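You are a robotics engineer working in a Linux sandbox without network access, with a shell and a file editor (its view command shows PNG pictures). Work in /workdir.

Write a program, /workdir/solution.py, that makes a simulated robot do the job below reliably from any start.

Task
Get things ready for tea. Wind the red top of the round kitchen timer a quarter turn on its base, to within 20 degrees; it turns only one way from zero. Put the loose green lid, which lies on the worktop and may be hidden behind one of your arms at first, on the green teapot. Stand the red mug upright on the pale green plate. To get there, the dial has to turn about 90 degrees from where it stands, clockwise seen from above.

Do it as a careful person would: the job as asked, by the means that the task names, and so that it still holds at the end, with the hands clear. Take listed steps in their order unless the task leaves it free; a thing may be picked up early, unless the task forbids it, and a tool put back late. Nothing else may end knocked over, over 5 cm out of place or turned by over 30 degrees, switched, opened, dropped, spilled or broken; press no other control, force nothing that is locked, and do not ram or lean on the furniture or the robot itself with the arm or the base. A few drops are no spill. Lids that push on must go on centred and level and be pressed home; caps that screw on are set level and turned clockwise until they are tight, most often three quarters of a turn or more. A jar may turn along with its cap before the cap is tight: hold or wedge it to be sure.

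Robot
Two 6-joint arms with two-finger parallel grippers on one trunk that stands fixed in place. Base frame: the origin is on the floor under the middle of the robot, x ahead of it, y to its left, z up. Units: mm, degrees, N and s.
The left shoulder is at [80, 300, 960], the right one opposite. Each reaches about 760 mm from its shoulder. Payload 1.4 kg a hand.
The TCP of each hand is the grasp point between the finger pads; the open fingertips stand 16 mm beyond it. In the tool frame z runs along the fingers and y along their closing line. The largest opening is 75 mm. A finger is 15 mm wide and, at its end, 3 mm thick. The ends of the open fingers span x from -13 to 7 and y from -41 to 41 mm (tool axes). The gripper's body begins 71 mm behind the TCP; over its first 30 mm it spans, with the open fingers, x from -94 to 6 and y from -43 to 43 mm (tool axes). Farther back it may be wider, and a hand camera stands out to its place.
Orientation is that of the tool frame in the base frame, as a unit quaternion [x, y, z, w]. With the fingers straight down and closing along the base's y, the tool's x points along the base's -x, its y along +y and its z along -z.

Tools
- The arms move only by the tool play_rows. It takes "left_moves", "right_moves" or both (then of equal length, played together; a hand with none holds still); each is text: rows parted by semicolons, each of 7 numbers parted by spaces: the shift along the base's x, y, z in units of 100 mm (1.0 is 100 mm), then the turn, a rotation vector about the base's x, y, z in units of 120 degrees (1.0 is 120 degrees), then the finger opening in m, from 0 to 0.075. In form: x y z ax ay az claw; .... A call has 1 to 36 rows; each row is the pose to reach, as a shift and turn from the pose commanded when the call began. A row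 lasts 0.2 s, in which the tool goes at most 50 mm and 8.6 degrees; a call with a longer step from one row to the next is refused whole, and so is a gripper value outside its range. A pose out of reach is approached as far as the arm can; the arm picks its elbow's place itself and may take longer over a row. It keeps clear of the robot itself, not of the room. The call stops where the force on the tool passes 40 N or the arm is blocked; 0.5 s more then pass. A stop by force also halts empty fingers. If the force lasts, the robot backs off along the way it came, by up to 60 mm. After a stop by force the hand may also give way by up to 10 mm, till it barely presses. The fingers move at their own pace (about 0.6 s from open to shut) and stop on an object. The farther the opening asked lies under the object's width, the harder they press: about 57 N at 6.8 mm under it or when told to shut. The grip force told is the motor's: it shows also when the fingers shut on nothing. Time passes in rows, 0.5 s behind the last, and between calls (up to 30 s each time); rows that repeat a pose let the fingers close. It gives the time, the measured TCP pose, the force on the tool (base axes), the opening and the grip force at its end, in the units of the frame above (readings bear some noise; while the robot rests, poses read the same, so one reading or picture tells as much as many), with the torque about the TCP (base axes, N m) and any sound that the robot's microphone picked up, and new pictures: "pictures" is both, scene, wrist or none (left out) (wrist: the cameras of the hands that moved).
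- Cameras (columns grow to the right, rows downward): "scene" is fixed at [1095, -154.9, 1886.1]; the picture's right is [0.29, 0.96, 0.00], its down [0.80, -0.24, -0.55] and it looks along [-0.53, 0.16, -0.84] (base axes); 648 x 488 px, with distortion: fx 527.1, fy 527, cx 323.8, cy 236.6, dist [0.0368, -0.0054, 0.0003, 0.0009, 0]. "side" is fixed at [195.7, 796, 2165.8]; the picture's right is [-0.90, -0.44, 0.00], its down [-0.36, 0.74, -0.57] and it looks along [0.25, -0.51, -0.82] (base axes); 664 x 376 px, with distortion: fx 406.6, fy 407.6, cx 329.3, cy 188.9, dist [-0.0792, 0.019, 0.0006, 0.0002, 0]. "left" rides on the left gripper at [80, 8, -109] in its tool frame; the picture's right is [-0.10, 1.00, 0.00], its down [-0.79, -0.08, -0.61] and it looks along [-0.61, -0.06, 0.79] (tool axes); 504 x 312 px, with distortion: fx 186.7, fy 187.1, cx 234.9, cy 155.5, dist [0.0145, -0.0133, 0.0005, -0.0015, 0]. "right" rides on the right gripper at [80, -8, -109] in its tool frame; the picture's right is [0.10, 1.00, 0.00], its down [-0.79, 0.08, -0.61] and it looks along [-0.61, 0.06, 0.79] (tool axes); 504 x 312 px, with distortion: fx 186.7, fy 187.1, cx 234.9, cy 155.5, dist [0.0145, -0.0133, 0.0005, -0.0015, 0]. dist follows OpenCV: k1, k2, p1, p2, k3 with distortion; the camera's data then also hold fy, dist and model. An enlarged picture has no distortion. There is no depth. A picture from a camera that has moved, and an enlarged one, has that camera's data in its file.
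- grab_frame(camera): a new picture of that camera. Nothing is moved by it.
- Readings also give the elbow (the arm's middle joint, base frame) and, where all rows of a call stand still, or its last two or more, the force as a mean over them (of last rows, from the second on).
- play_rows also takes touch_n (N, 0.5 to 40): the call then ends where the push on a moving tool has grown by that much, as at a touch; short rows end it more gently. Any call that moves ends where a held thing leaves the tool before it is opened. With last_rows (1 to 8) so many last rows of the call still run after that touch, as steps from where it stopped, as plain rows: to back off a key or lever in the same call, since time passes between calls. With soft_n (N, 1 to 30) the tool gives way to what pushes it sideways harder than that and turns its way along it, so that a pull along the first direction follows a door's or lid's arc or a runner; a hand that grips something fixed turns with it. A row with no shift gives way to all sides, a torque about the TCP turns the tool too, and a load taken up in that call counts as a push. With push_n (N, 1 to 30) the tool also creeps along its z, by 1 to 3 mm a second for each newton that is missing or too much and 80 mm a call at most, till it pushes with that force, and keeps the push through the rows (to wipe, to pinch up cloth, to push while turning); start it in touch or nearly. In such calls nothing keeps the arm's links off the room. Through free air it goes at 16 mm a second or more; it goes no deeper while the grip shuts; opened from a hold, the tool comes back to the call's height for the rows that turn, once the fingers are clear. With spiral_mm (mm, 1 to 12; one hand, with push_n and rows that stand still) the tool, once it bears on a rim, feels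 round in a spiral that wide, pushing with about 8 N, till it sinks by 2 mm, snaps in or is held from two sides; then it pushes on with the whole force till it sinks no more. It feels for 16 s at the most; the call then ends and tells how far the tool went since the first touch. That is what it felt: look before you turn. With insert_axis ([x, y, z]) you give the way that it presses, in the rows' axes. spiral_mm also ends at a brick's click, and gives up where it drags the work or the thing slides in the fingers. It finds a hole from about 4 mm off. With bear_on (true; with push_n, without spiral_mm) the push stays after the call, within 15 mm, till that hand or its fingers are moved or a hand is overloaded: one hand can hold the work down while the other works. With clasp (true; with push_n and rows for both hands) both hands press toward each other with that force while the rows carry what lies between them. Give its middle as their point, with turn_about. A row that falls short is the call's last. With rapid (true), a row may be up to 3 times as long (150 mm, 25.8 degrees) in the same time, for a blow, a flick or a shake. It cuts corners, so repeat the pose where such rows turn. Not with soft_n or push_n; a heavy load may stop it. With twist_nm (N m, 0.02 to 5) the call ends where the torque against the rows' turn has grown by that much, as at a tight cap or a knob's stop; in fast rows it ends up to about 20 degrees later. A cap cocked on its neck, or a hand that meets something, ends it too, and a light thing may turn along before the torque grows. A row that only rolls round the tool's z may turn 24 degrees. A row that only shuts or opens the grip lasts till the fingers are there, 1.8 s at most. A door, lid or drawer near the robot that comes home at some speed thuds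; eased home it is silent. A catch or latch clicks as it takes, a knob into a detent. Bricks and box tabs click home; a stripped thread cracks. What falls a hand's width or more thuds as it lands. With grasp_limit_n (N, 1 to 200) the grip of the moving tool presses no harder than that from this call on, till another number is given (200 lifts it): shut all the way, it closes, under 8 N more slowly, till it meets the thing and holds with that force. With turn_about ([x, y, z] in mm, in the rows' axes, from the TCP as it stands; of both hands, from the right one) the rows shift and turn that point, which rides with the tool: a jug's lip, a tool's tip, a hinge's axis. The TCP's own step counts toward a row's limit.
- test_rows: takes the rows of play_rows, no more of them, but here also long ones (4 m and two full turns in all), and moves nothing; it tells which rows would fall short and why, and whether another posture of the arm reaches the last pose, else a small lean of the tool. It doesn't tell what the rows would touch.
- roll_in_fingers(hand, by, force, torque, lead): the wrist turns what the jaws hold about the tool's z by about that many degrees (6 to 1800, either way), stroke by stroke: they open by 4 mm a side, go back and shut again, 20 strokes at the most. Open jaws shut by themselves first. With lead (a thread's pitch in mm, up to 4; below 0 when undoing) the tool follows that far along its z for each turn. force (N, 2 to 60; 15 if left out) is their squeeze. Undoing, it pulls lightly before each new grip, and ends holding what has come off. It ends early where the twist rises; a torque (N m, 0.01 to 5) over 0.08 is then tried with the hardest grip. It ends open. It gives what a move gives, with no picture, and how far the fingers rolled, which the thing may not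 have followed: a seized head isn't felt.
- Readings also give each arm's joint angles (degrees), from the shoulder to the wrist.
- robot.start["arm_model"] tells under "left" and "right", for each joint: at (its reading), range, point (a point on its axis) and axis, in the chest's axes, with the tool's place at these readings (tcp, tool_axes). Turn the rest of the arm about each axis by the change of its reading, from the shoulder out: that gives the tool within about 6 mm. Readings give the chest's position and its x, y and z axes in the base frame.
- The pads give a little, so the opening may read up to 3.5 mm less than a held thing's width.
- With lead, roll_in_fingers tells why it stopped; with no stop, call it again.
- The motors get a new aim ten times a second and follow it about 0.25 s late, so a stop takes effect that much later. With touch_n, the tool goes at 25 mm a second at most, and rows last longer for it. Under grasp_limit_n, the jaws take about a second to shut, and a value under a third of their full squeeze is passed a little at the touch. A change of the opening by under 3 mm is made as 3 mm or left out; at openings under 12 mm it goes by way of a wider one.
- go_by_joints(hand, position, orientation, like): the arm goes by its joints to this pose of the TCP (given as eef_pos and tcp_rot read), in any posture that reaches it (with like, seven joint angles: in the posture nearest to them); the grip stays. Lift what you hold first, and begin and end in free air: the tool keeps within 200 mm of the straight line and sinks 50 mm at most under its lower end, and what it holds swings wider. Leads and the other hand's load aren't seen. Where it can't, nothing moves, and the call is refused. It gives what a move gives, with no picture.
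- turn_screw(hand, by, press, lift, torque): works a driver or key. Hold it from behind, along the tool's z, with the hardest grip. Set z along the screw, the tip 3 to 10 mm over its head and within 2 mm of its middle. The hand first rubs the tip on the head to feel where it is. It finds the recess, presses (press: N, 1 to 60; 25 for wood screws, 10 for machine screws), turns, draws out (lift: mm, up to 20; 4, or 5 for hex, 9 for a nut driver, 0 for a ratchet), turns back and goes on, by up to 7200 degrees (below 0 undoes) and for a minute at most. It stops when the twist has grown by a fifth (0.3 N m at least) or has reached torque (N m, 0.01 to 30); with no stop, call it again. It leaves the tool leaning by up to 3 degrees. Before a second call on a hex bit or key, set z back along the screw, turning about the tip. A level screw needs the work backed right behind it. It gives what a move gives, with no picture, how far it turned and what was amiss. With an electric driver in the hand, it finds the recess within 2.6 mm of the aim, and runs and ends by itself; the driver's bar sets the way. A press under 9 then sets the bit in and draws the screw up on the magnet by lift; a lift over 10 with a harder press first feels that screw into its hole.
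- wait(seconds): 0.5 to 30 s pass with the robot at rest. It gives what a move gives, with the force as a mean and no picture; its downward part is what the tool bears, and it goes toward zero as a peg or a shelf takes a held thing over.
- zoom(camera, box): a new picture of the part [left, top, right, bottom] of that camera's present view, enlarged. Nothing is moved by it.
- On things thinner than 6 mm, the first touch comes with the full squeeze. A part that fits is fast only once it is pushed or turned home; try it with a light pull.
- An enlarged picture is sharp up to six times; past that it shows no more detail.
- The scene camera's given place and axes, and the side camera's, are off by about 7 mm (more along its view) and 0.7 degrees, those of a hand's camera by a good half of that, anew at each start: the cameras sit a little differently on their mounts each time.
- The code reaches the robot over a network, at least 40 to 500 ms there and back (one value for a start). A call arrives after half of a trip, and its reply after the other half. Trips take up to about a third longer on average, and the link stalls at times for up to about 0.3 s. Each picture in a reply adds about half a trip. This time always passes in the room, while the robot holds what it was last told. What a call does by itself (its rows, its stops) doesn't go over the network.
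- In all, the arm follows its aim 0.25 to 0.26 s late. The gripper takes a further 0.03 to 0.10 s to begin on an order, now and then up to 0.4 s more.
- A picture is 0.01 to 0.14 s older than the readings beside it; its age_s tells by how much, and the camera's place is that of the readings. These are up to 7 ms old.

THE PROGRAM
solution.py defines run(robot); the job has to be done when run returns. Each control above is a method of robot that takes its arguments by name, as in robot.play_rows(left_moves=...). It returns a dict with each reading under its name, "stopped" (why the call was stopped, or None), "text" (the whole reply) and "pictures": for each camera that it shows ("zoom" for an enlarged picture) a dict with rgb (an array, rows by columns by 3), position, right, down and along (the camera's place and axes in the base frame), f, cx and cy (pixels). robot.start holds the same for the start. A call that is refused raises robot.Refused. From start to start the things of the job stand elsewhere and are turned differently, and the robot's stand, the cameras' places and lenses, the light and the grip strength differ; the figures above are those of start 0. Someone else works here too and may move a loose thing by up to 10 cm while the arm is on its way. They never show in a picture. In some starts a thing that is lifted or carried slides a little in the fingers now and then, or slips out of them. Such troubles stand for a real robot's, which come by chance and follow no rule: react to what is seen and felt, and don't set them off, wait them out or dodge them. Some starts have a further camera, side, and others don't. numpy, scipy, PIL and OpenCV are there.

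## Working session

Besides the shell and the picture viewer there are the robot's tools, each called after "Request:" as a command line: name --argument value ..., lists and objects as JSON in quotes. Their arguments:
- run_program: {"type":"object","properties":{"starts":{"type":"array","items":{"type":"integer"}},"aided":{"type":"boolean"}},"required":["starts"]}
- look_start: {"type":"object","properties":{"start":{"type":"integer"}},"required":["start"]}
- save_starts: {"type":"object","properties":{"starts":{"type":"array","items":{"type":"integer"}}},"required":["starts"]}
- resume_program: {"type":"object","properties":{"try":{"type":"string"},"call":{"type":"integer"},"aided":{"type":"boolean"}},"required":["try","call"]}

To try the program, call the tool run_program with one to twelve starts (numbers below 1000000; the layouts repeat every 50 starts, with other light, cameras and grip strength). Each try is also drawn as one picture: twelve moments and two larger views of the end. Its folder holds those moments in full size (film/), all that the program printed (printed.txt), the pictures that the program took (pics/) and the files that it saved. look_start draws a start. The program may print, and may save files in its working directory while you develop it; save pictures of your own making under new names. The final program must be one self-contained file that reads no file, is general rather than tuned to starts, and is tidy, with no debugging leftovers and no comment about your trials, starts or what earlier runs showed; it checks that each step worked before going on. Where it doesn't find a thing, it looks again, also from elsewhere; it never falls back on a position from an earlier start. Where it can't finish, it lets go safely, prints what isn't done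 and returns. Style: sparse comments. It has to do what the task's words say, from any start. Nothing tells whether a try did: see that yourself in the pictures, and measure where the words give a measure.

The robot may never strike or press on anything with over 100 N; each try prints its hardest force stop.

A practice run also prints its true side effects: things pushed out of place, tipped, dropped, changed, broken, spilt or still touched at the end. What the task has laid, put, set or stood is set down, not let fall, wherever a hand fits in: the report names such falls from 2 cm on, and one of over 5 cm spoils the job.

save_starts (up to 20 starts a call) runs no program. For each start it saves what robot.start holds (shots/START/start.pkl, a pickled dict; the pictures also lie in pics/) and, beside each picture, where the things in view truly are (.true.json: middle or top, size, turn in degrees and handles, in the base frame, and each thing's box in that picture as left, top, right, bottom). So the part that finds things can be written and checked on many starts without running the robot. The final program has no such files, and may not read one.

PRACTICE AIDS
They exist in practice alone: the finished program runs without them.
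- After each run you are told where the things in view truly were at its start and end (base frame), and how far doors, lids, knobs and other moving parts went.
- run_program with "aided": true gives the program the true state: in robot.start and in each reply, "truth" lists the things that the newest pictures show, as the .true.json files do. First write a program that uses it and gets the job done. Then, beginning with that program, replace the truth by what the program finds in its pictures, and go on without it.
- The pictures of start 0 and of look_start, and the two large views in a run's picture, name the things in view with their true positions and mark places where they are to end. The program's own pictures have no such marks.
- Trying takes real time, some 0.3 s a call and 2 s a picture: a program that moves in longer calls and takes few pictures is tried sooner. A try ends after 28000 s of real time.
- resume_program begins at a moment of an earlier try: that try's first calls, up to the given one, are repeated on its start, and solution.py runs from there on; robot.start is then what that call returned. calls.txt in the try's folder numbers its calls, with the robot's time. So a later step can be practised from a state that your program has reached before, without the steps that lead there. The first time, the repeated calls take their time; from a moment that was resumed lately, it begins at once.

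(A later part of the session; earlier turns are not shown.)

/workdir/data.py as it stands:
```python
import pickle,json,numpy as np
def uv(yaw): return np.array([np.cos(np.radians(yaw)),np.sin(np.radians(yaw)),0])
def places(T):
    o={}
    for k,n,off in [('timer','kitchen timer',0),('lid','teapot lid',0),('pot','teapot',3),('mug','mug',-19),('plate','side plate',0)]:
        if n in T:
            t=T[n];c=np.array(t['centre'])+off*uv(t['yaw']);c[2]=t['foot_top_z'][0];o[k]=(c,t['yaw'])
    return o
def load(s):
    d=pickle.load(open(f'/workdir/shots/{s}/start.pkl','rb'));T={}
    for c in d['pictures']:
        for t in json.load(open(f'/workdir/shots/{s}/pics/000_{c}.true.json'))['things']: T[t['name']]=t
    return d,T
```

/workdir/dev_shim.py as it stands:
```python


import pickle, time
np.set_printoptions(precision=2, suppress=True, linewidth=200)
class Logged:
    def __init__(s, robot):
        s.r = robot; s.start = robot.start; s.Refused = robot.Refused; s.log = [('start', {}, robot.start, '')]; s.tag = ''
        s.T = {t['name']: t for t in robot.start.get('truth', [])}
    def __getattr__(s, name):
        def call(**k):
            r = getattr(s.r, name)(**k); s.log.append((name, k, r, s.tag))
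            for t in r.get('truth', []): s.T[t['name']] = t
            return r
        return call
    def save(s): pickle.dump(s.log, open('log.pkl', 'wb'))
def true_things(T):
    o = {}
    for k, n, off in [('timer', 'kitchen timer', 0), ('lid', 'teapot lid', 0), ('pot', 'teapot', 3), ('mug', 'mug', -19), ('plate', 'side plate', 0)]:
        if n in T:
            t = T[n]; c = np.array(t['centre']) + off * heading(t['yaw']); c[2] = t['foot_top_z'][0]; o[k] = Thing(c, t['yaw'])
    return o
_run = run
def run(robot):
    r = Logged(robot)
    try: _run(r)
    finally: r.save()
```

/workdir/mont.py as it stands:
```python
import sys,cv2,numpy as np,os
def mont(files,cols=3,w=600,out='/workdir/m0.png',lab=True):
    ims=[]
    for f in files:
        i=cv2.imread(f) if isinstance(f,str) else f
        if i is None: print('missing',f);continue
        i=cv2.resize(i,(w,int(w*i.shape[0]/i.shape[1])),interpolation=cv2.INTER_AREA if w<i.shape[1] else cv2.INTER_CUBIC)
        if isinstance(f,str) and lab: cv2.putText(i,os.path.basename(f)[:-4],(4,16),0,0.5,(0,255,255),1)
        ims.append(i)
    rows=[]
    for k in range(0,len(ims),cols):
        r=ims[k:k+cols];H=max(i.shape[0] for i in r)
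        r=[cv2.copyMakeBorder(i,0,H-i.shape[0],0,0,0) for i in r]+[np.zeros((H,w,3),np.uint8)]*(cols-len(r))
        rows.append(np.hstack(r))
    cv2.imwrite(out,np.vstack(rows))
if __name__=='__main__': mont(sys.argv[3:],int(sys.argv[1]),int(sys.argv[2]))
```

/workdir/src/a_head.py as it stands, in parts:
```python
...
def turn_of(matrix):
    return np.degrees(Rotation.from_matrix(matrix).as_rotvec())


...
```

```bash
cd /workdir && cat > t8.py <<'E'
from dbg import *
log=pickle.load(open('runs/012_start8/log.pkl','rb'));st=log[0][2];state=st
print([k for k in [l for l in log if l[0]=='zoom'][0][2].keys()]);print([k for k in [l for l in log if l[0]=='grab_frame'][0][2].keys()])
def mount(pic,s,h):
    p=np.array(s[h+'_eef_pos']);R=Rotation.from_quat(s[h+'_tcp_rot']).as_matrix();return (pic['position']-p)@R,np.array([pic[k] for k in ('right','down','along')])@R,R
for name,k,r,tag in log:
    if name=='play_rows': state=r
    if name=='zoom' and k['camera'] in ('left','right'):
        h=k['camera'];m0,a0,_=mount(st['pictures'][h],st,h);m,a,R=mount(r['pictures']['zoom'],state,h);print(h,m0,R@(m-m0),turn_of(a.T@a0),r['pictures']['zoom'].get('age_s'))
E
python3 t8.py
```

```text
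['stopped', 'text', '2.89 times; it has an f, cx and cy of its own', 'truth', 'pictures']
['stopped', 'text', 'taken', 'truth', 'pictures']
left [  79.79    6.95 -108.97] [-0.22 -0.22 -0.21] [-0.05 -0.07  0.  ] 0.042
right [  79.77   -7.8  -110.35] [ 0.98 -0.01  0.01] [ 0.03 -0.03  0.11] 0.041
left [  79.79    6.95 -108.97] [-1.63 -0.4  -0.89] [-0.11  0.07  0.14] 0.02
left [  79.79    6.95 -108.97] [-0.33 -0.61 -0.21] [-0.01  0.01  0.02] 0.048
left [  79.79    6.95 -108.97] [-0.53 -0.14 -0.4 ] [ 0.02 -0.09  0.04] 0.019
left [  79.79    6.95 -108.97] [-0.09  0.06 -0.17] [-0.05  0.04  0.04] 0.016
left [  79.79    6.95 -108.97] [-0.27  0.18 -0.49] [0.1  0.06 0.08] 0.033
left [  79.79    6.95 -108.97] [-0.45 -0.45 -0.52] [-0.   -0.07  0.11] 0.048
left [  79.79    6.95 -108.97] [-0.01  0.04 -0.28] [ 0.02 -0.05 -0.03] 0.031
left [  79.79    6.95 -108.97] [-0.13 -0.18 -0.41] [-0.01 -0.03  0.01] 0.03
left [  79.79    6.95 -108.97] [-0.22 -0.21 -0.43] [-0.08 -0.01  0.04] 0.046
right [  79.77   -7.8  -110.35] [ 0.84 -0.19  0.26] [0.01 0.03 0.09] 0.015
right [  79.77   -7.8  -110.35] [ 0.76 -0.5   0.48] [ 0.03 -0.02  0.09] 0.046
right [  79.77   -7.8  -110.35] [ 0.78 -0.76  0.32] [0.03 0.01 0.19] 0.021
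```

```bash
cd /workdir && ls && wc -l src/*.py dev_shim.py dbg.py exp7.py && cat src/a_head.py src/b_shapes.py
```

```text
ana3.py
data.py
dbg.py
dev_shim.py
exp1.py
exp2.py
exp3.py
exp4.py
exp5.py
exp6.py
exp7.py
fits.pkl
fits_fingers.pkl
fits_lid.pkl
fits_mug.pkl
fits_plate.pkl
fits_pot.pkl
fits_timer.pkl
kin.py
kin0.py
lib0.py
lib1.py
m0.png
m1.png
m2.png
m3.png
m4.png
mont.py
pics
prof.py
runs
shots
solution.py
src
start0
t1.py
t10.py
t11.py
t2.py
t3.py
t4.py
t5.py
t6.py
t7.py
t8.py
t9.py
   66 src/a_head.py
   78 src/b_shapes.py
  212 src/c_vision.py
  136 src/d_arm.py
  129 src/e_plan.py
   26 dev_shim.py
   35 dbg.py
   60 exp7.py
  742 total
"""Get things ready for tea: wind the timer, put the lid on the teapot, stand the mug on the plate.

The fixed cameras find the things. Each hand then measures them against its own fingertips by
fitting their outlines, since the arms' readings are off by some millimetres and degrees.
Units are mm, degrees and N. A thing's place is the middle of its underside.
"""
import cv2
import numpy as np
from scipy.spatial.transform import Rotation

UP = np.array([0.0, 0.0, 1.0])
WORKTOP = 900.0


class Trouble(Exception):
    pass


def unit(v):
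    return v / np.linalg.norm(v, axis=-1, keepdims=True)


def heading(deg):
    a = np.radians(deg)
    return np.stack([np.cos(a), np.sin(a), np.zeros_like(a)], -1)


def bearing(v):
    return np.degrees(np.arctan2(v[..., 1], v[..., 0]))


def wrap(deg):
    return (deg + 180.0) % 360.0 - 180.0


def turn(rotvec_deg):
    return Rotation.from_rotvec(np.radians(rotvec_deg)).as_matrix()


def turn_of(matrix):
    return np.degrees(Rotation.from_matrix(matrix).as_rotvec())


def tilt_of(rot):
    return np.degrees(np.arccos(np.clip(rot[2, 2], -1, 1)))


def flat(v):
    return np.linalg.norm(np.asarray(v)[..., :2], axis=-1)


def ramp(x, lo, hi):
    return np.clip((x - lo) / (hi - lo), 0.0, 1.0)


def ease(steps):
    """Shares of a way of so many full steps, with shorter ones at both ends."""
    count = int(np.ceil(steps + 1.5))
    speed = np.minimum(np.minimum(np.arange(count) + 1.0, (count - np.arange(count)) * 0.8 - 0.3), 2.0)
    return (np.cumsum(speed) / speed.sum())[:, None]


def ring(r, z, n=72):
    return r * heading(np.arange(n) * 360.0 / n) + z * UP




def along_path(points, px, step):
    """Evenly spaced points along a path in the picture, and the normals to its right."""
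    edge = np.diff(px, axis=0)
    length = np.r_[0, np.cumsum(np.linalg.norm(edge, axis=1) + 1e-9)]
    at = np.arange(min(step, length[-1]) / 2, length[-1], step)
    k = np.searchsorted(length, at) - 1
    share = ((at - length[k]) / (length[k + 1] - length[k]))[:, None]
    return points[k] + share * (points[k + 1] - points[k]), unit(edge[k] + 1e-9)[:, ::-1] * [1, -1]


class Shape:
    """A round thing: convex parts as (radius, height) profiles, and the mouth's radius and height."""

    def __init__(self, colour, profiles, mouth=None):
        self.colour, self.profiles, self.mouth = colour, profiles, mouth
        self.parts = [np.vstack([ring(r, z) for r, z in profile]) for profile in profiles]
        self.points = np.vstack(self.parts)
        self.radius, self.top = flat(self.points).max(), self.points[:, 2].max()
        self.middle = UP * (self.points[:, 2].min() + self.top) / 2

    def outline(self, view, pos, rot, count=140):
        """Points of the thing that lie on its edges, and the outward directions in the picture."""
        def project(points):
            return view.project(points @ rot.T + pos)

        hulls = []
        for part in self.parts:
            order = cv2.convexHull(project(part).astype(np.float32), returnPoints=False)[:, 0]
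            hulls.append(part[np.r_[order, order[0]]])
        shadows = [project(hull).astype(np.float32) for hull in hulls]
        step = np.clip(sum(cv2.arcLength(px, True) for px in shadows), 0.5 * count, 1100) / count
        found = []
        for hull, px in zip(hulls, shadows):
            points, normals = along_path(hull, px.astype(float), step)
            keep = np.ones(len(points), bool)
            for other in shadows:
                if other is not px:
                    keep &= [cv2.pointPolygonTest(other, tuple(u), True) < -view.scale(pos) for u in project(points)]
            found.append((points[keep], normals[keep]))
        eye = rot.T @ (view.eye - pos)
        if self.mouth and eye[2] > self.mouth[1] + 0.12 * flat(eye):
            r, z = self.mouth
            reach = 180 if self.colour == "green" else 78
            rim = r * heading(bearing(eye) + np.linspace(-reach, reach, 60)) + z * UP
            found.append(along_path(rim, project(rim), step))
        return np.vstack([p for p, _ in found]), np.vstack([n for _, n in found])

    def in_mouth(self, eye, points):
        if not self.mouth:
            return np.zeros(len(points), bool)
        share = (self.mouth[1] - eye[2]) / (points[:, 2] - eye[2] + 1e-9)
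        return (share > 0) & (flat(eye + share[:, None] * (points - eye)) < self.mouth[0])


class Fingers:
    """The open fingers' edges as the hand's camera sees them, in the tool frame."""
    colour, radius, middle, mouth, in_mouth = "dark", 20.0, np.zeros(3), None, Shape.in_mouth
    edge = np.array([(-31.2, 37.5, -21.8), (-5.3, 37.5, 13), (6.7, 37.5, 13), (7.3, 39.8, 13), (7.4, 44.5, -13.6),
                     (7.4, 52.8, -33)])

    def outline(self, view, pos, rot, count=140):
        paths = [self.edge, self.edge[::-1] * [1, -1, 1]]
        step = 200.0 * view.scale(pos) / count
        found = [along_path(path, view.project(path @ rot.T + pos), step) for path in paths]
        return np.vstack([p for p, _ in found]), np.vstack([n for _, n in found])


SHAPES = {
    "timer": Shape("red", [[(30.4, 50.7), (29.9, 52.6), (27.6, 57.6), (23.2, 59.6), (19.3, 61.5)]]),
    "lid": Shape("green", [[(42.5, 9.6), (43, 10.8), (41.5, 11.8), (33.8, 15.6), (22.2, 20.4), (8, 22.4)],
                           [(5, 22), (4.8, 31)], [(5, 30.5), (8.3, 33.3), (9.4, 36), (8.5, 39.6), (5.1, 40)]]),
    "pot": Shape("green", [[(46, 0), (53.4, 8), (63.3, 27), (69.4, 50), (70, 65), (68.6, 82), (63.4, 98), (56.3, 108), (44, 115)],
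                           [(43, 115), (43, 118), (41, 119)]], (39.8, 117.3)),
    "mug": Shape("red", [[(34.8, 0), (37.2, 3), (38.8, 93.4), (36.8, 95)]], (37.6, 94.9)),
    "plate": Shape("pale", [[(99, 20), (100, 19)]]),
}
```

```bash
cd /workdir && cat src/c_vision.py
```

```text
class View:
    """A picture with its camera, which may be set right by a turn about a pivot and a shift."""

    def __init__(self, pic, shift=0.0, rot=np.eye(3), pivot=0.0):
        self.rgb = np.asarray(pic["rgb"], np.float32)
        self.eye = pivot + rot @ (np.asarray(pic["position"], float) + shift - pivot)
        self.axes = np.array([pic["right"], pic["down"], pic["along"]], float) @ rot.T
        self.f = np.array([pic["f"], pic.get("fy", pic["f"])], float)
        self.centre = np.array([pic["cx"], pic["cy"]], float)
        self.dist = np.asarray(pic.get("dist", np.zeros(5)), float)
        self.size = np.array(self.rgb.shape[1::-1])
        self.clear = np.ones(self.rgb.shape[:2], np.uint8)
        log = np.log(cv2.GaussianBlur(self.rgb, (0, 0), 0.8) + 12.0)
        self.tones = np.dstack([log[..., 0] - log[..., 1], log[..., 2] - log[..., 1], 0.5 * log.mean(2)])

    def project(self, points):
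        d = (points - self.eye) @ self.axes.T
        depth = np.maximum(d[..., 2], 1.0)
        x, y = np.clip(d[..., 0] / depth, -2, 2), np.clip(d[..., 1] / depth, -2, 2)
        k1, k2, p1, p2, k3 = self.dist
        r2 = x * x + y * y
        k = 1 + r2 * (k1 + r2 * (k2 + r2 * k3))
        xy = [x * k + 2 * p1 * x * y + p2 * (r2 + 2 * x * x), y * k + p1 * (r2 + 2 * y * y) + 2 * p2 * x * y]
        return np.stack(xy, -1) * self.f + self.centre

    def scale(self, point):
        return self.f[0] / max((point - self.eye) @ self.axes[2], 1.0)

    def hide(self, points, margin):
        """Leave out what lies behind these points' hull, and margin mm around it."""
        hull = cv2.convexHull(np.round(self.project(points)).astype(np.int32))
        cv2.fillConvexPoly(self.clear, hull, 0)
        cv2.polylines(self.clear, [hull], True, 0, int(np.clip(2 * margin * self.scale(points.mean(0)), 1, 100)))

    def holds(self, px):
        at = np.clip(px, 0, self.size - 1).astype(int)
        return np.all((px >= 1) & (px <= self.size - 2), -1) & (self.clear[at[..., 1], at[..., 0]] > 0)

    def sample(self, px, image=None):
        image, px = self.tones if image is None else image, px.astype(np.float32)
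        return cv2.remap(image, px[..., 0], px[..., 1], cv2.INTER_LINEAR, borderMode=cv2.BORDER_REPLICATE)


def likeness(tones, colour):
    red, blue, light = tones[..., 0], tones[..., 1], tones[..., 2]
    if colour == "red":
        return ramp(red + 0.8 * blue, 0.08, 0.3)
    if colour == "green":
        return ramp(-red - 0.35 * blue, 0.08, 0.22)
    if colour == "pale":
        return np.minimum(ramp(-red - 0.7 * blue, 0.08, 0.17), ramp(-red, -0.1, 0.0)) * ramp(light, 2.1, 2.3)
    return ramp(-light, -2.35, -2.05)


def beyond(inner, outer, colour):
    """Whether the outer tones lie off the thing: of another colour, or in a dark hollow of a green one."""
    hollow = ramp(inner[..., 2] - outer[..., 2], 0.2, 0.4) if colour == "green" else 0.0
    return np.maximum(1.0 - likeness(outer, colour), hollow)


def edges(view, px, normals, span, colour):
    """Offset and strength of the best edge within span pixels along each normal."""
    step = max(span / 12.0, 0.5)
    reach, width = int(np.ceil(span / step)), max(int(round(max(span / 4.0, 1.5) / step)), 2)
    offsets = np.arange(-reach - 2 * width, reach + 2 * width + 1) * step
    line = view.sample(px[:, None] + normals[:, None] * offsets[:, None])
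    total = np.concatenate([np.zeros_like(line[:, :1]), np.cumsum(line, 1)], 1)
    i = np.arange(2 * reach + 1) + 2 * width
    inner, outer = (total[:, i] - total[:, i - width]) / width, (total[:, i + width + 1] - total[:, i + 1]) / width
    deep = (total[:, i] - total[:, i - 2 * width]) / (2 * width)
    far = (total[:, i + 2 * width + 1] - total[:, i + width + 1]) / width
    gate = (0.25 + 0.75 * likeness(deep, colour)) * (0.4 + 0.6 * beyond(deep, far, colour))
    strength = np.linalg.norm(inner - outer, axis=2) * gate
    score = strength * (1.0 - 0.4 * (offsets[i] / span) ** 2)
    best = score.argmax(1)
    close = offsets[i][best, None] + np.linspace(-1, 1, 9) * max(2.5, 1.5 * step)
    rgb = view.sample(px[:, None] + normals[:, None] * close[..., None], view.rgb)
    slope = np.maximum((np.diff(rgb, axis=1) * (rgb[:, -1:] - rgb[:, :1])).sum(2), 1e-3) ** 2
    return (slope * (close[:, 1:] + close[:, :-1])).sum(1) / (2 * slope.sum(1)), strength[np.arange(len(px)), best]


class Fit:
    def __init__(self, pos, rot=np.eye(3), support=0.0, cov=None):
        self.pos, self.rot, self.support, self.cov, self.score = pos, rot, support, cov, 0.0

    def worth(self):
        return self.support * (0.3 + self.score)


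def fit_outline(view, shape, pos, rot, slack, spans=(6, 4, 3, 2, 1.5, 1.5)):
    """Move the thing onto its edges. slack: how far x, y, z (mm) and the two tilts (deg) may be off."""
    middle, change = pos + rot @ shape.middle, np.zeros(5)
    prior = np.diag(1.0 / np.square(slack))

    def pose(v):
        tilted = turn([v[3], v[4], 0.0]) @ rot
        return middle + v[:3] - tilted @ shape.middle, tilted

    def place(points, v):
        p, r = pose(v)
        return points @ r.T + p

    for span_mm in spans:
        points, normals = shape.outline(view, *pose(change))
        px = view.project(place(points, change))
        seen = view.holds(px)
        if seen.sum() < 12:
            return Fit(pos, rot)
        scale = view.scale(middle + change[:3])
        span = max(span_mm * scale, 2.5)
        found, strength = edges(view, px[seen], normals[seen], span, shape.colour)
        jac = np.stack([((view.project(place(points, change + 0.1 * e)) - px) * normals).sum(1)[seen] / 0.1
                        for e in np.eye(5)], 1)
        step, noise = np.zeros(5), max(0.5 * span, 1.2 * scale)
        for tolerance in (1.0, 0.6, 0.4, 0.3):
            miss = found - jac @ step
            weight = ramp(strength, 0.02, 0.12) / (1 + (miss / (tolerance * span)) ** 2) ** 2 / noise ** 2
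            info = (jac.T * weight) @ jac + prior
            step = np.linalg.solve(info, jac.T @ (weight * found) - prior @ change)
        change += step
    good = (np.abs(found - jac @ step) < max(0.6 * scale, 1.2)) & (strength > 0.04)
    return Fit(*pose(change), good.sum() / max(seen.sum(), 0.5 * len(seen)), np.linalg.inv(info))


def scan(view, shape, places, rot=np.eye(3)):
    """How well the thing's colour ends at its outline, for each of some neighbouring places."""
    here = places.mean(0)
    points, normals = shape.outline(view, here, rot, 44)
    out = normals @ view.axes[:2] @ rot
    near, far = max(0.05 * shape.radius, 1.2 / view.scale(here)), max(0.22 * shape.radius, 2.5 / view.scale(here))
    solid = ~shape.in_mouth(rot.T @ (view.eye - here), points - far * out)
    total = count = 0.0
    for width in (near, far):
        inner, outer = (view.project(places[:, None] + (points + s * width * out)[solid] @ rot.T) for s in (-1, 1))
        seen = view.holds(inner) & view.holds(outer)
        inner, outer = view.sample(inner), view.sample(outer)
        total = total + (likeness(inner, shape.colour) * beyond(inner, outer, shape.colour) * seen).sum(1)
        count = count + seen.sum(1)
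    return total / np.maximum(count, 0.8 * solid.sum())


def places_round(view, pos, aside, up, deep, step=3.0):
    """A grid of places about pos: across the view, up and down, and along the view."""
    ahead = unit((pos - view.eye) * [1, 1, 0])
    ranges = [np.arange(-int(r / s), int(r / s) + 1) * s for r, s in ((aside, step), (up, step), (deep, 2 * step))]
    return pos + np.stack(np.meshgrid(*ranges), -1).reshape(-1, 3) @ np.array([np.cross(UP, ahead), UP, ahead])


def locate(view, shape, pos, rot, window, tilt):
    """The best fit within a window (aside, up, deep, mm) about pos, tilted by some tilt degrees at most."""
    places = places_round(view, pos, *window)
    score, best = scan(view, shape, places, rot), Fit(pos, rot)
    for _ in range(3):
        k = score.argmax()
        if score[k] < 0.12:
            break
        fit = fit_outline(view, shape, places[k], rot, [15, 15, 15, tilt, tilt],
                          np.r_[0.16 * shape.radius, 0.12 * shape.radius, 0.08 * shape.radius, 3, 2, 1.5, 1.5])
        fit.score = scan(view, shape, fit.pos[None], fit.rot)[0]
        if fit.worth() > best.worth():
            best = fit
        if best.support > 0.8:
            break
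        score = np.where(np.linalg.norm(places - places[k], axis=1) < 12, 0.0, score)
    return best


def unroll(view, fit, heights):
    """The timer's side at these heights and every degree of bearing, and how well each degree shows."""
    out = heading(np.arange(360.0))
    points = (31.3 * out + heights[:, None, None] * UP) @ fit.rot.T + fit.pos
    px = view.project(points)
    facing = (unit((view.eye - points[0]) * [1, 1, 0]) * out).sum(1)
    return view.sample(px), ramp(facing, 0.25, 0.6) * view.holds(px).all(0)


def printed_scale():
    """The numbers and long ticks on the dial, by height and degree. The 30 is lost in the label's seam."""
    scale = np.zeros((20, 360), np.float32)
    scale[15:, ::30] = 0.7
    for minutes in (0, 10, 20, 40, 50):
        ink = cv2.putText(np.zeros((100, 200), np.uint8), str(minutes), (10, 80), cv2.FONT_HERSHEY_SIMPLEX, 2.5, 255, 7)
        x, y, w, h = cv2.boundingRect(ink)
        half = 4 * len(str(minutes))
        number = cv2.resize(ink[y:y + h, x:x + w], (2 * half - 1, 12), interpolation=cv2.INTER_AREA)
        scale[2:14, 6 * minutes + np.arange(1 - half, half)] = number / 255
    return scale


def read_dial(view, fit):
    """For each bearing, how well the picture agrees with the dial's zero pointing there."""
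    def smooth(band):
        return cv2.GaussianBlur(np.tile(band, 3), (0, 0), 1.0)[:, 360:720]

    tones, shows = unroll(view, fit, 50.2 - 0.5 * np.arange(20))
    light = tones[..., 2]
    paper = cv2.medianBlur(np.tile(cv2.dilate(np.percentile(light, 80, axis=0)[None].astype(np.float32), np.ones((1, 7))), 3), 5)
    ink = smooth(np.maximum(paper[:, 360:720] - light, 0.0))[2:]
    ink -= (ink * shows).sum(1, keepdims=True) / (shows.sum() + 1e-6)
    scale = smooth(printed_scale())[2:]
    scales = np.stack([np.roll(scale, k, 1) for k in range(360)])
    scales -= (scales * shows).sum(2, keepdims=True) / (shows.sum() + 1e-6)
    spread = np.sqrt((scales ** 2 * shows).sum((1, 2)) * (ink ** 2 * shows).sum())
    return (scales * ink * shows).sum((1, 2)) / (spread + 1e-6)


def read_mark(view, fit):
    """For each bearing, how much a thin red line stands out on the base, and how well it would show."""
    tones, shows = unroll(view, fit, np.linspace(24.0, 30.0, 7))
    red = np.median(tones[..., 0] + 0.5 * tones[..., 1], axis=0)
    beside = np.maximum(np.roll(red, 6), np.roll(red, -6))
    return (red - beside) * (shows > 0.3), shows
```

```bash
cd /workdir && cat src/d_arm.py src/e_plan.py
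```

```text
JOINTS = [0, 1, 3, 4, 5, 6]
STIFFNESS = np.radians([80.0, 80.0, 80.0, 10.0, 10.0, 10.0])  # N m per degree
FRICTION_LAG = np.array([0.17, 0.52, 0.45, 0.45, 0.30, 0.24])
OPEN = 75.0


def hand_rot(yaw, pitch):
    """Fingers toward yaw, raised by pitch from straight down, closing on a level line."""
    yaw, pitch = np.broadcast_arrays(np.asarray(yaw, float), np.asarray(pitch, float))
    return turn(yaw[..., None] * UP) @ turn(pitch[..., None] * [0, -1, 0]) @ np.diag([-1.0, 1.0, -1.0])


def hand_points(opening):
    """Points on the fingers, the body and the camera, in the tool frame."""
    half = opening / 2
    finger = [(7, half + 3, 16), (-13, half + 3, 16), (6, half + 9, -8), (-35, half + 6, -8), (6, half + 18, -32),
              (-58, half + 8, -32), (5, half + 27, -57), (-90, half + 10, -68)]
    body = [(x, y, z) for x in (8, -44, -94) for y in (15, 43) for z in (-72, -101)] + [(-8, 20, -140), (-44, 38, -140)]
    camera = [(x, 22, z) for x in (66, 96) for z in (-94, -128)] + [(30, 15, -105), (50, 15, -110)]
    points = np.array(finger + body + camera, float)
    return np.vstack([points, points * [1, -1, 1]])


class Arm:
    """One arm. Its aims lead the wanted joint angles by the friction's lag and the load's give."""

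    def __init__(self, robot, side):
        self.robot, self.side = robot, side
        model, chest = robot.start["arm_model"][side], np.array(robot.start["chest position"])
        axes = np.array(robot.start["chest axes"]).T
        self.at, self.limits = np.array(model["at"])[JOINTS], np.array(model["range"])[JOINTS]
        self.points = np.array(model["point"])[JOINTS] @ axes.T + chest
        self.axes = unit(np.array(model["axis"])[JOINTS] @ axes.T)
        self.tcp = axes @ model["tcp"] + chest
        self.tool = Rotation.from_matrix(axes @ np.array(model["tool_axes"]).T).as_matrix()
        self.opening = OPEN
        self.read(robot.start)
        self.aim, self.bias, self.lag = self.q.copy(), np.zeros(6), FRICTION_LAG.copy()

    def read(self, reply):
        self.pos = np.array(reply[self.side + "_eef_pos"], float)
        self.rot = Rotation.from_quat(reply[self.side + "_tcp_rot"]).as_matrix()
        self.width = reply[self.side + "_gripper_width"]
        self.force = np.array(reply[self.side + "_force"], float)
        self.q = self.solve(self.pos, self.rot, np.array(reply[self.side + "_joint angles"])[JOINTS])[0][0]

    def forward(self, q):
        """Tool positions, orientations and Jacobians (joint by motion) for rows of joint angles."""
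        q = np.atleast_2d(q)
        rot, shift, points, axes = np.tile(np.eye(3), (len(q), 1, 1)), 0.0, [], []
        for j in range(6):
            points.append(rot @ self.points[j] + shift)
            axes.append(rot @ self.axes[j])
            rot = rot @ turn(np.outer(q[:, j] - self.at[j], self.axes[j]))
            shift = points[-1] - rot @ self.points[j]
        pos, points, axes = rot @ self.tcp + shift, np.stack(points, 1), np.stack(axes, 1)
        return pos, rot @ self.tool, np.concatenate([np.cross(axes, pos[:, None] - points), axes], 2)

    def solve(self, pos, rot, seed=None):
        """Joint angles for rows of poses, and how far each stays from the joints' limits."""
        pos, rot = np.reshape(pos, (-1, 3)), np.reshape(rot, (-1, 3, 3))
        q = np.tile([0.0, 30.0, 90.0, 20.0, 90.0, 0.0] if seed is None else seed, (max(len(pos), len(rot)), 1))
        if seed is None:
            q[:, 0] = bearing(self.tcp - self.points[0]) + self.at[0] - bearing(pos - self.points[0])
        weights = np.array([1, 1, 1, 200, 200, 200.0])
        for _ in range(20):
            p, r, jac = self.forward(q)
            error = np.hstack([pos - p, np.radians(turn_of(rot @ r.swapaxes(1, 2)))]) * weights
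            if np.abs(error).max() < 0.02:
                break
            jac = jac * weights
            step = np.degrees(np.linalg.solve(jac @ jac.swapaxes(1, 2) + 25 * np.eye(6), jac @ error[..., None]))[..., 0]
            q = q + step * np.minimum(1.0, 25.0 / (np.abs(step).max(1, keepdims=True) + 1e-9))
        return q, np.where(np.abs(error).max(1) < 0.5, self.margin(q), -90.0)

    def margin(self, q):
        return np.minimum(q - self.limits[:, 0], self.limits[:, 1] - q).min(-1)

    def reach(self, pos, rot):
        """Joint angles for poses, and the degrees they leave to the limits and a stretched elbow."""
        q, margin = self.solve(pos, rot)
        return q, np.minimum(margin, 0.5 * (q[:, 2] - 14.0))

    def give(self, q, down, twist=0.0):
        """How far the joints' aims must lead for the tool to press down (N) and twist (N m)."""
        jac = self.forward(q)[2]
        return (-np.reshape(down, (-1, 1)) * jac[..., 2] / 1000 + np.reshape(twist, (-1, 1)) * jac[..., 5]) / STIFFNESS

    def line(self, pos, rot, step=35.0, start=None):
        """Joint rows for a straight move that sets out and arrives gently."""
        start = self.q if start is None else start
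        (p,), (r,), _ = self.forward(start)
        swing = turn_of(rot @ r.T)
        share = ease(max(np.linalg.norm(pos - p) / step, np.linalg.norm(swing) / 6.0))
        q, margin = self.solve(p + share * (pos - p), turn(share * swing) @ r, start)
        if margin.min() < 0:
            raise Trouble("a pose is out of reach")
        return q

    def sweep(self, start, end):
        """Joint rows for a move by the joints."""
        p, r, _ = self.forward(start + np.linspace(0, 1, 9)[:, None] * (end - start))
        shift = np.linalg.norm(np.diff(p, axis=0), axis=1).max()
        swing = np.linalg.norm(turn_of(r[1:] @ r[:-1].swapaxes(1, 2)), axis=1).max()
        return start + ease(8 * max(shift / 42.0, swing / 7.0)) * (end - start)

    def play(self, path, lead=0.0, free=True, **options):
        """Follow rows of joint angles; lead is added to their aims."""
        path = np.atleast_2d(path)
        side, sides = np.clip((self.aim - self.bias - self.q) / self.lag, -1, 1), []
        for change in np.diff(np.vstack([self.q, path]), axis=0):
            side = np.clip(side + change / 0.1, -1, 1)
            sides.append(side)
        aims = path + self.bias + self.lag * np.array(sides) + lead
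        reply = self.send(aims, **options)
        return reply

    def send(self, aims, **options):
        aims = np.clip(np.vstack([self.aim, aims]), self.limits[:, 0] + 0.5, self.limits[:, 1] - 0.5)
        p, r, _ = self.forward(aims)
        parts = np.ceil(np.maximum(np.linalg.norm(np.diff(p, axis=0), axis=1) / 48.0,
                                   np.linalg.norm(turn_of(r[1:] @ r[:-1].swapaxes(1, 2)), axis=1) / 8.2) + 1e-9)
        aims = np.vstack([np.linspace(a, b, int(n) + 1)[1:] for a, b, n in zip(aims, aims[1:], parts)])
        for first in range(0, len(aims), 36):
            p, r, _ = self.forward(np.vstack([self.aim, aims[first:first + 36]]))
            rows = np.c_[(p[1:] - p[0]) / 100, turn_of(r[1:] @ r[0].T) / 120, np.full(len(p) - 1, self.opening / 1000)]
            text = ";".join(" ".join(f"{v:.6f}" for v in row) for row in rows)
            reply = self.robot.play_rows(**{self.side + "_moves": text}, **options)
            self.read(reply)
            self.aim = aims[first:first + 36][-1]
            if reply["stopped"] or any("out of reach" in key for key in reply):
                self.aim = self.q + self.bias
                break
        return reply


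# Upright cylinders that enclose each thing: offset toward its handle, radius and top.
BULK = {
    "timer": [(0, 32, 62)],
    "lid": [(0, 43, 20), (0, 11, 40)],
    "pot": [(0, 70, 103), (0, 48, 119), (78, 9, 104), (95, 10, 104), (113, 11, 94),
            (-80, 22, 80), (-100, 16, 104), (-119, 12, 121)],
    "mug": [(0, 39, 95), (50, 9, 88), (68, 9, 82)],
    "plate": [(0, 100, 20)],
}
KNOB, RIM, MUG_WALL = 36.0, 109.0, 37.0


class Thing:
    def __init__(self, pos, yaw=None):
        self.pos, self.yaw = pos, yaw


def obstacles(things, without=()):
    rows = [(0.0, 0.0, 0.0, 0.0)]
    for name, thing in things.items():
        for offset, radius, top in BULK[name] if name not in without else ():
            if thing.yaw is None:
                rows.append((*thing.pos[:2], radius + abs(offset), thing.pos[2] + top))
            else:
                rows.append((*(thing.pos + offset * heading(thing.yaw))[:2], radius, thing.pos[2] + top))
    return np.array(rows)


def clearance(pos, rot, points, cylinders, floor=True):
    """The least gap between points that ride with the tool and the cylinders, for rows of poses."""
    at = points @ np.reshape(rot, (-1, 3, 3)).swapaxes(1, 2) + np.reshape(pos, (-1, 1, 3))
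    aside = np.linalg.norm(at[:, :, None, :2] - cylinders[:, :2], axis=-1) - cylinders[:, 2]
    above = at[:, :, None, 2] - cylinders[:, 3]
    gap = np.where((aside > 0) & (above > 0), np.hypot(aside, above), np.maximum(aside, above)).min((1, 2))
    return np.minimum(gap, at[..., 2].min(1) - WORKTOP) if floor else gap


def choices(arm, place, pitches, spread=75):
    yaws = bearing(place - arm.points[0]) + np.arange(spread, -spread - 1, -5.0)
    pitch, yaw = np.meshgrid(pitches, yaws, indexing="ij")
    return yaw, pitch, hand_rot(yaw.ravel(), pitch.ravel())


def shortfall(value, wanted, least):
    """A cost that begins where value falls under wanted, and forbids less than least."""
    return np.where(value < least, np.inf, (np.maximum(wanted - value, 0.0) / (wanted - least)) ** 2)


def dial_grip(pitch):
    """Height of the TCP over the timer's foot at which the pads just clear its base."""
    return 38.5 + 7.0 / np.sin(np.radians(pitch))


def plan_stroke(arms, things, wanted):
    """Arm, pitch, first yaw and size of the best clockwise stroke on the dial."""
    place, best = things["timer"].pos, (np.inf, None)
    cylinders, points = obstacles(things, ["timer"]), hand_points(OPEN)
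    for arm in arms:
        yaw, pitch, rot = choices(arm, place, np.arange(34.0, 59, 4), 90)
        pos = place + dial_grip(pitch.ravel())[:, None] * UP
        q, margin = arm.reach(pos, rot)
        margin = np.minimum(margin, arm.margin(q + arm.give(q, np.full(len(q), 10.0))))
        margin = np.minimum(margin, arm.reach(pos + 35 * UP, rot)[1] + 3)
        cost = shortfall(margin, 8, 2) + 3 * shortfall(clearance(pos, rot, points, cylinders), 26, 10)
        cost = cost.reshape(yaw.shape) + ((pitch - 46) / 20) ** 2
        for steps in range(3, max(int(np.ceil(wanted / 5)), 3) + 1):
            windows = np.lib.stride_tricks.sliding_window_view(cost, steps + 1, axis=1)
            total = windows.max(2) + 0.3 * windows.mean(2) + 0.8 * np.ceil(wanted / (5 * steps))
            i, j = np.unravel_index(total.argmin(), total.shape)
            if total[i, j] < best[0]:
                best = (total[i, j], (arm, pitch[i, j], yaw[i, j], wanted / np.ceil(wanted / (5 * steps))))
    if best[1] is None:
        raise Trouble("no hand can get at the timer")
    return best


def best_pair(first, second):
    """Cost and indices (pitch, first yaw, second yaw) of the cheapest two poses of one pitch."""
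    total = first.min(1) + second.min(1)
    i = total.argmin()
    return total[i], i, first[i].argmin(), second[i].argmin()


def pose_costs(arm, place, tcp_of, rise, pitches, points, cylinders):
    yaw, pitch, rot = choices(arm, place, pitches)
    pos = tcp_of(yaw.ravel())
    margin = np.minimum(arm.reach(pos, rot)[1], arm.reach(pos + rise * UP, rot)[1] + 2)
    cost = shortfall(margin, 8, 2) + 3 * shortfall(clearance(pos, rot, points, cylinders), 22, 6)
    return yaw, cost.reshape(yaw.shape) + (wrap(yaw - bearing(place - arm.points[0])) / 70) ** 2


def plan_lid(arms, things):
    """Arm, pitch, and the yaws for taking the lid and for putting it on."""
    lid, pot, best = things["lid"].pos, things["pot"].pos, (np.inf, None)
    pitches, points = np.arange(36.0, 67, 2), hand_points(40.0)[2:]
    for arm in arms:
        yaw1, take = pose_costs(arm, lid, lambda y: lid + KNOB * UP, 60, pitches, points, obstacles(things, ["lid"]))
        yaw2, put = pose_costs(arm, pot, lambda y: pot + (RIM + KNOB) * UP, 35, pitches, points, obstacles(things, ["lid"]))
        cost, i, j, k = best_pair(take + ((pitches[:, None] - 44) / 14) ** 2, put)
        if cost < best[0]:
            best = (cost, (arm, pitches[i], yaw1[i, j], yaw2[i, k]))
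    if best[1] is None:
        raise Trouble("no hand can take the lid to the teapot")
    return best


def pinch_offset(yaw, side):
    """From the mug's foot to the TCP that pinches its rim, on the left (1) or right (-1)."""
    return MUG_WALL * heading(yaw + 90.0 * side) + 86.0 * UP


def plan_mug(arms, things):
    """Arm, pitch, side of the rim, and the yaws for taking the mug and for setting it down."""
    mug, plate, best = things["mug"], things["plate"].pos, (np.inf, None)
    pitches, points, cylinders = np.arange(24.0, 61, 3), hand_points(36.0), obstacles(things, ["mug"])
    for arm in arms:
        for side in (1, -1):
            yaw1, take = pose_costs(arm, mug.pos, lambda y: mug.pos + pinch_offset(y, side), 55, pitches, points, cylinders)
            yaw2, put = pose_costs(arm, plate, lambda y: plate + pinch_offset(y, side) + 5 * UP, 45, pitches, points, cylinders)
            if mug.yaw is not None:
                take = take + 2 * shortfall(np.abs(wrap(yaw1 + 90 * side - mug.yaw)), 100, 50)
            cost, i, j, k = best_pair(take + ((pitches[:, None] - 28) / 14) ** 2, put)
            if cost < best[0]:
                best = (cost, (arm, pitches[i], side, yaw1[i, j], yaw2[i, k]))
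    if best[1] is None:
        raise Trouble("no hand can take the mug to the plate")
    return best
```

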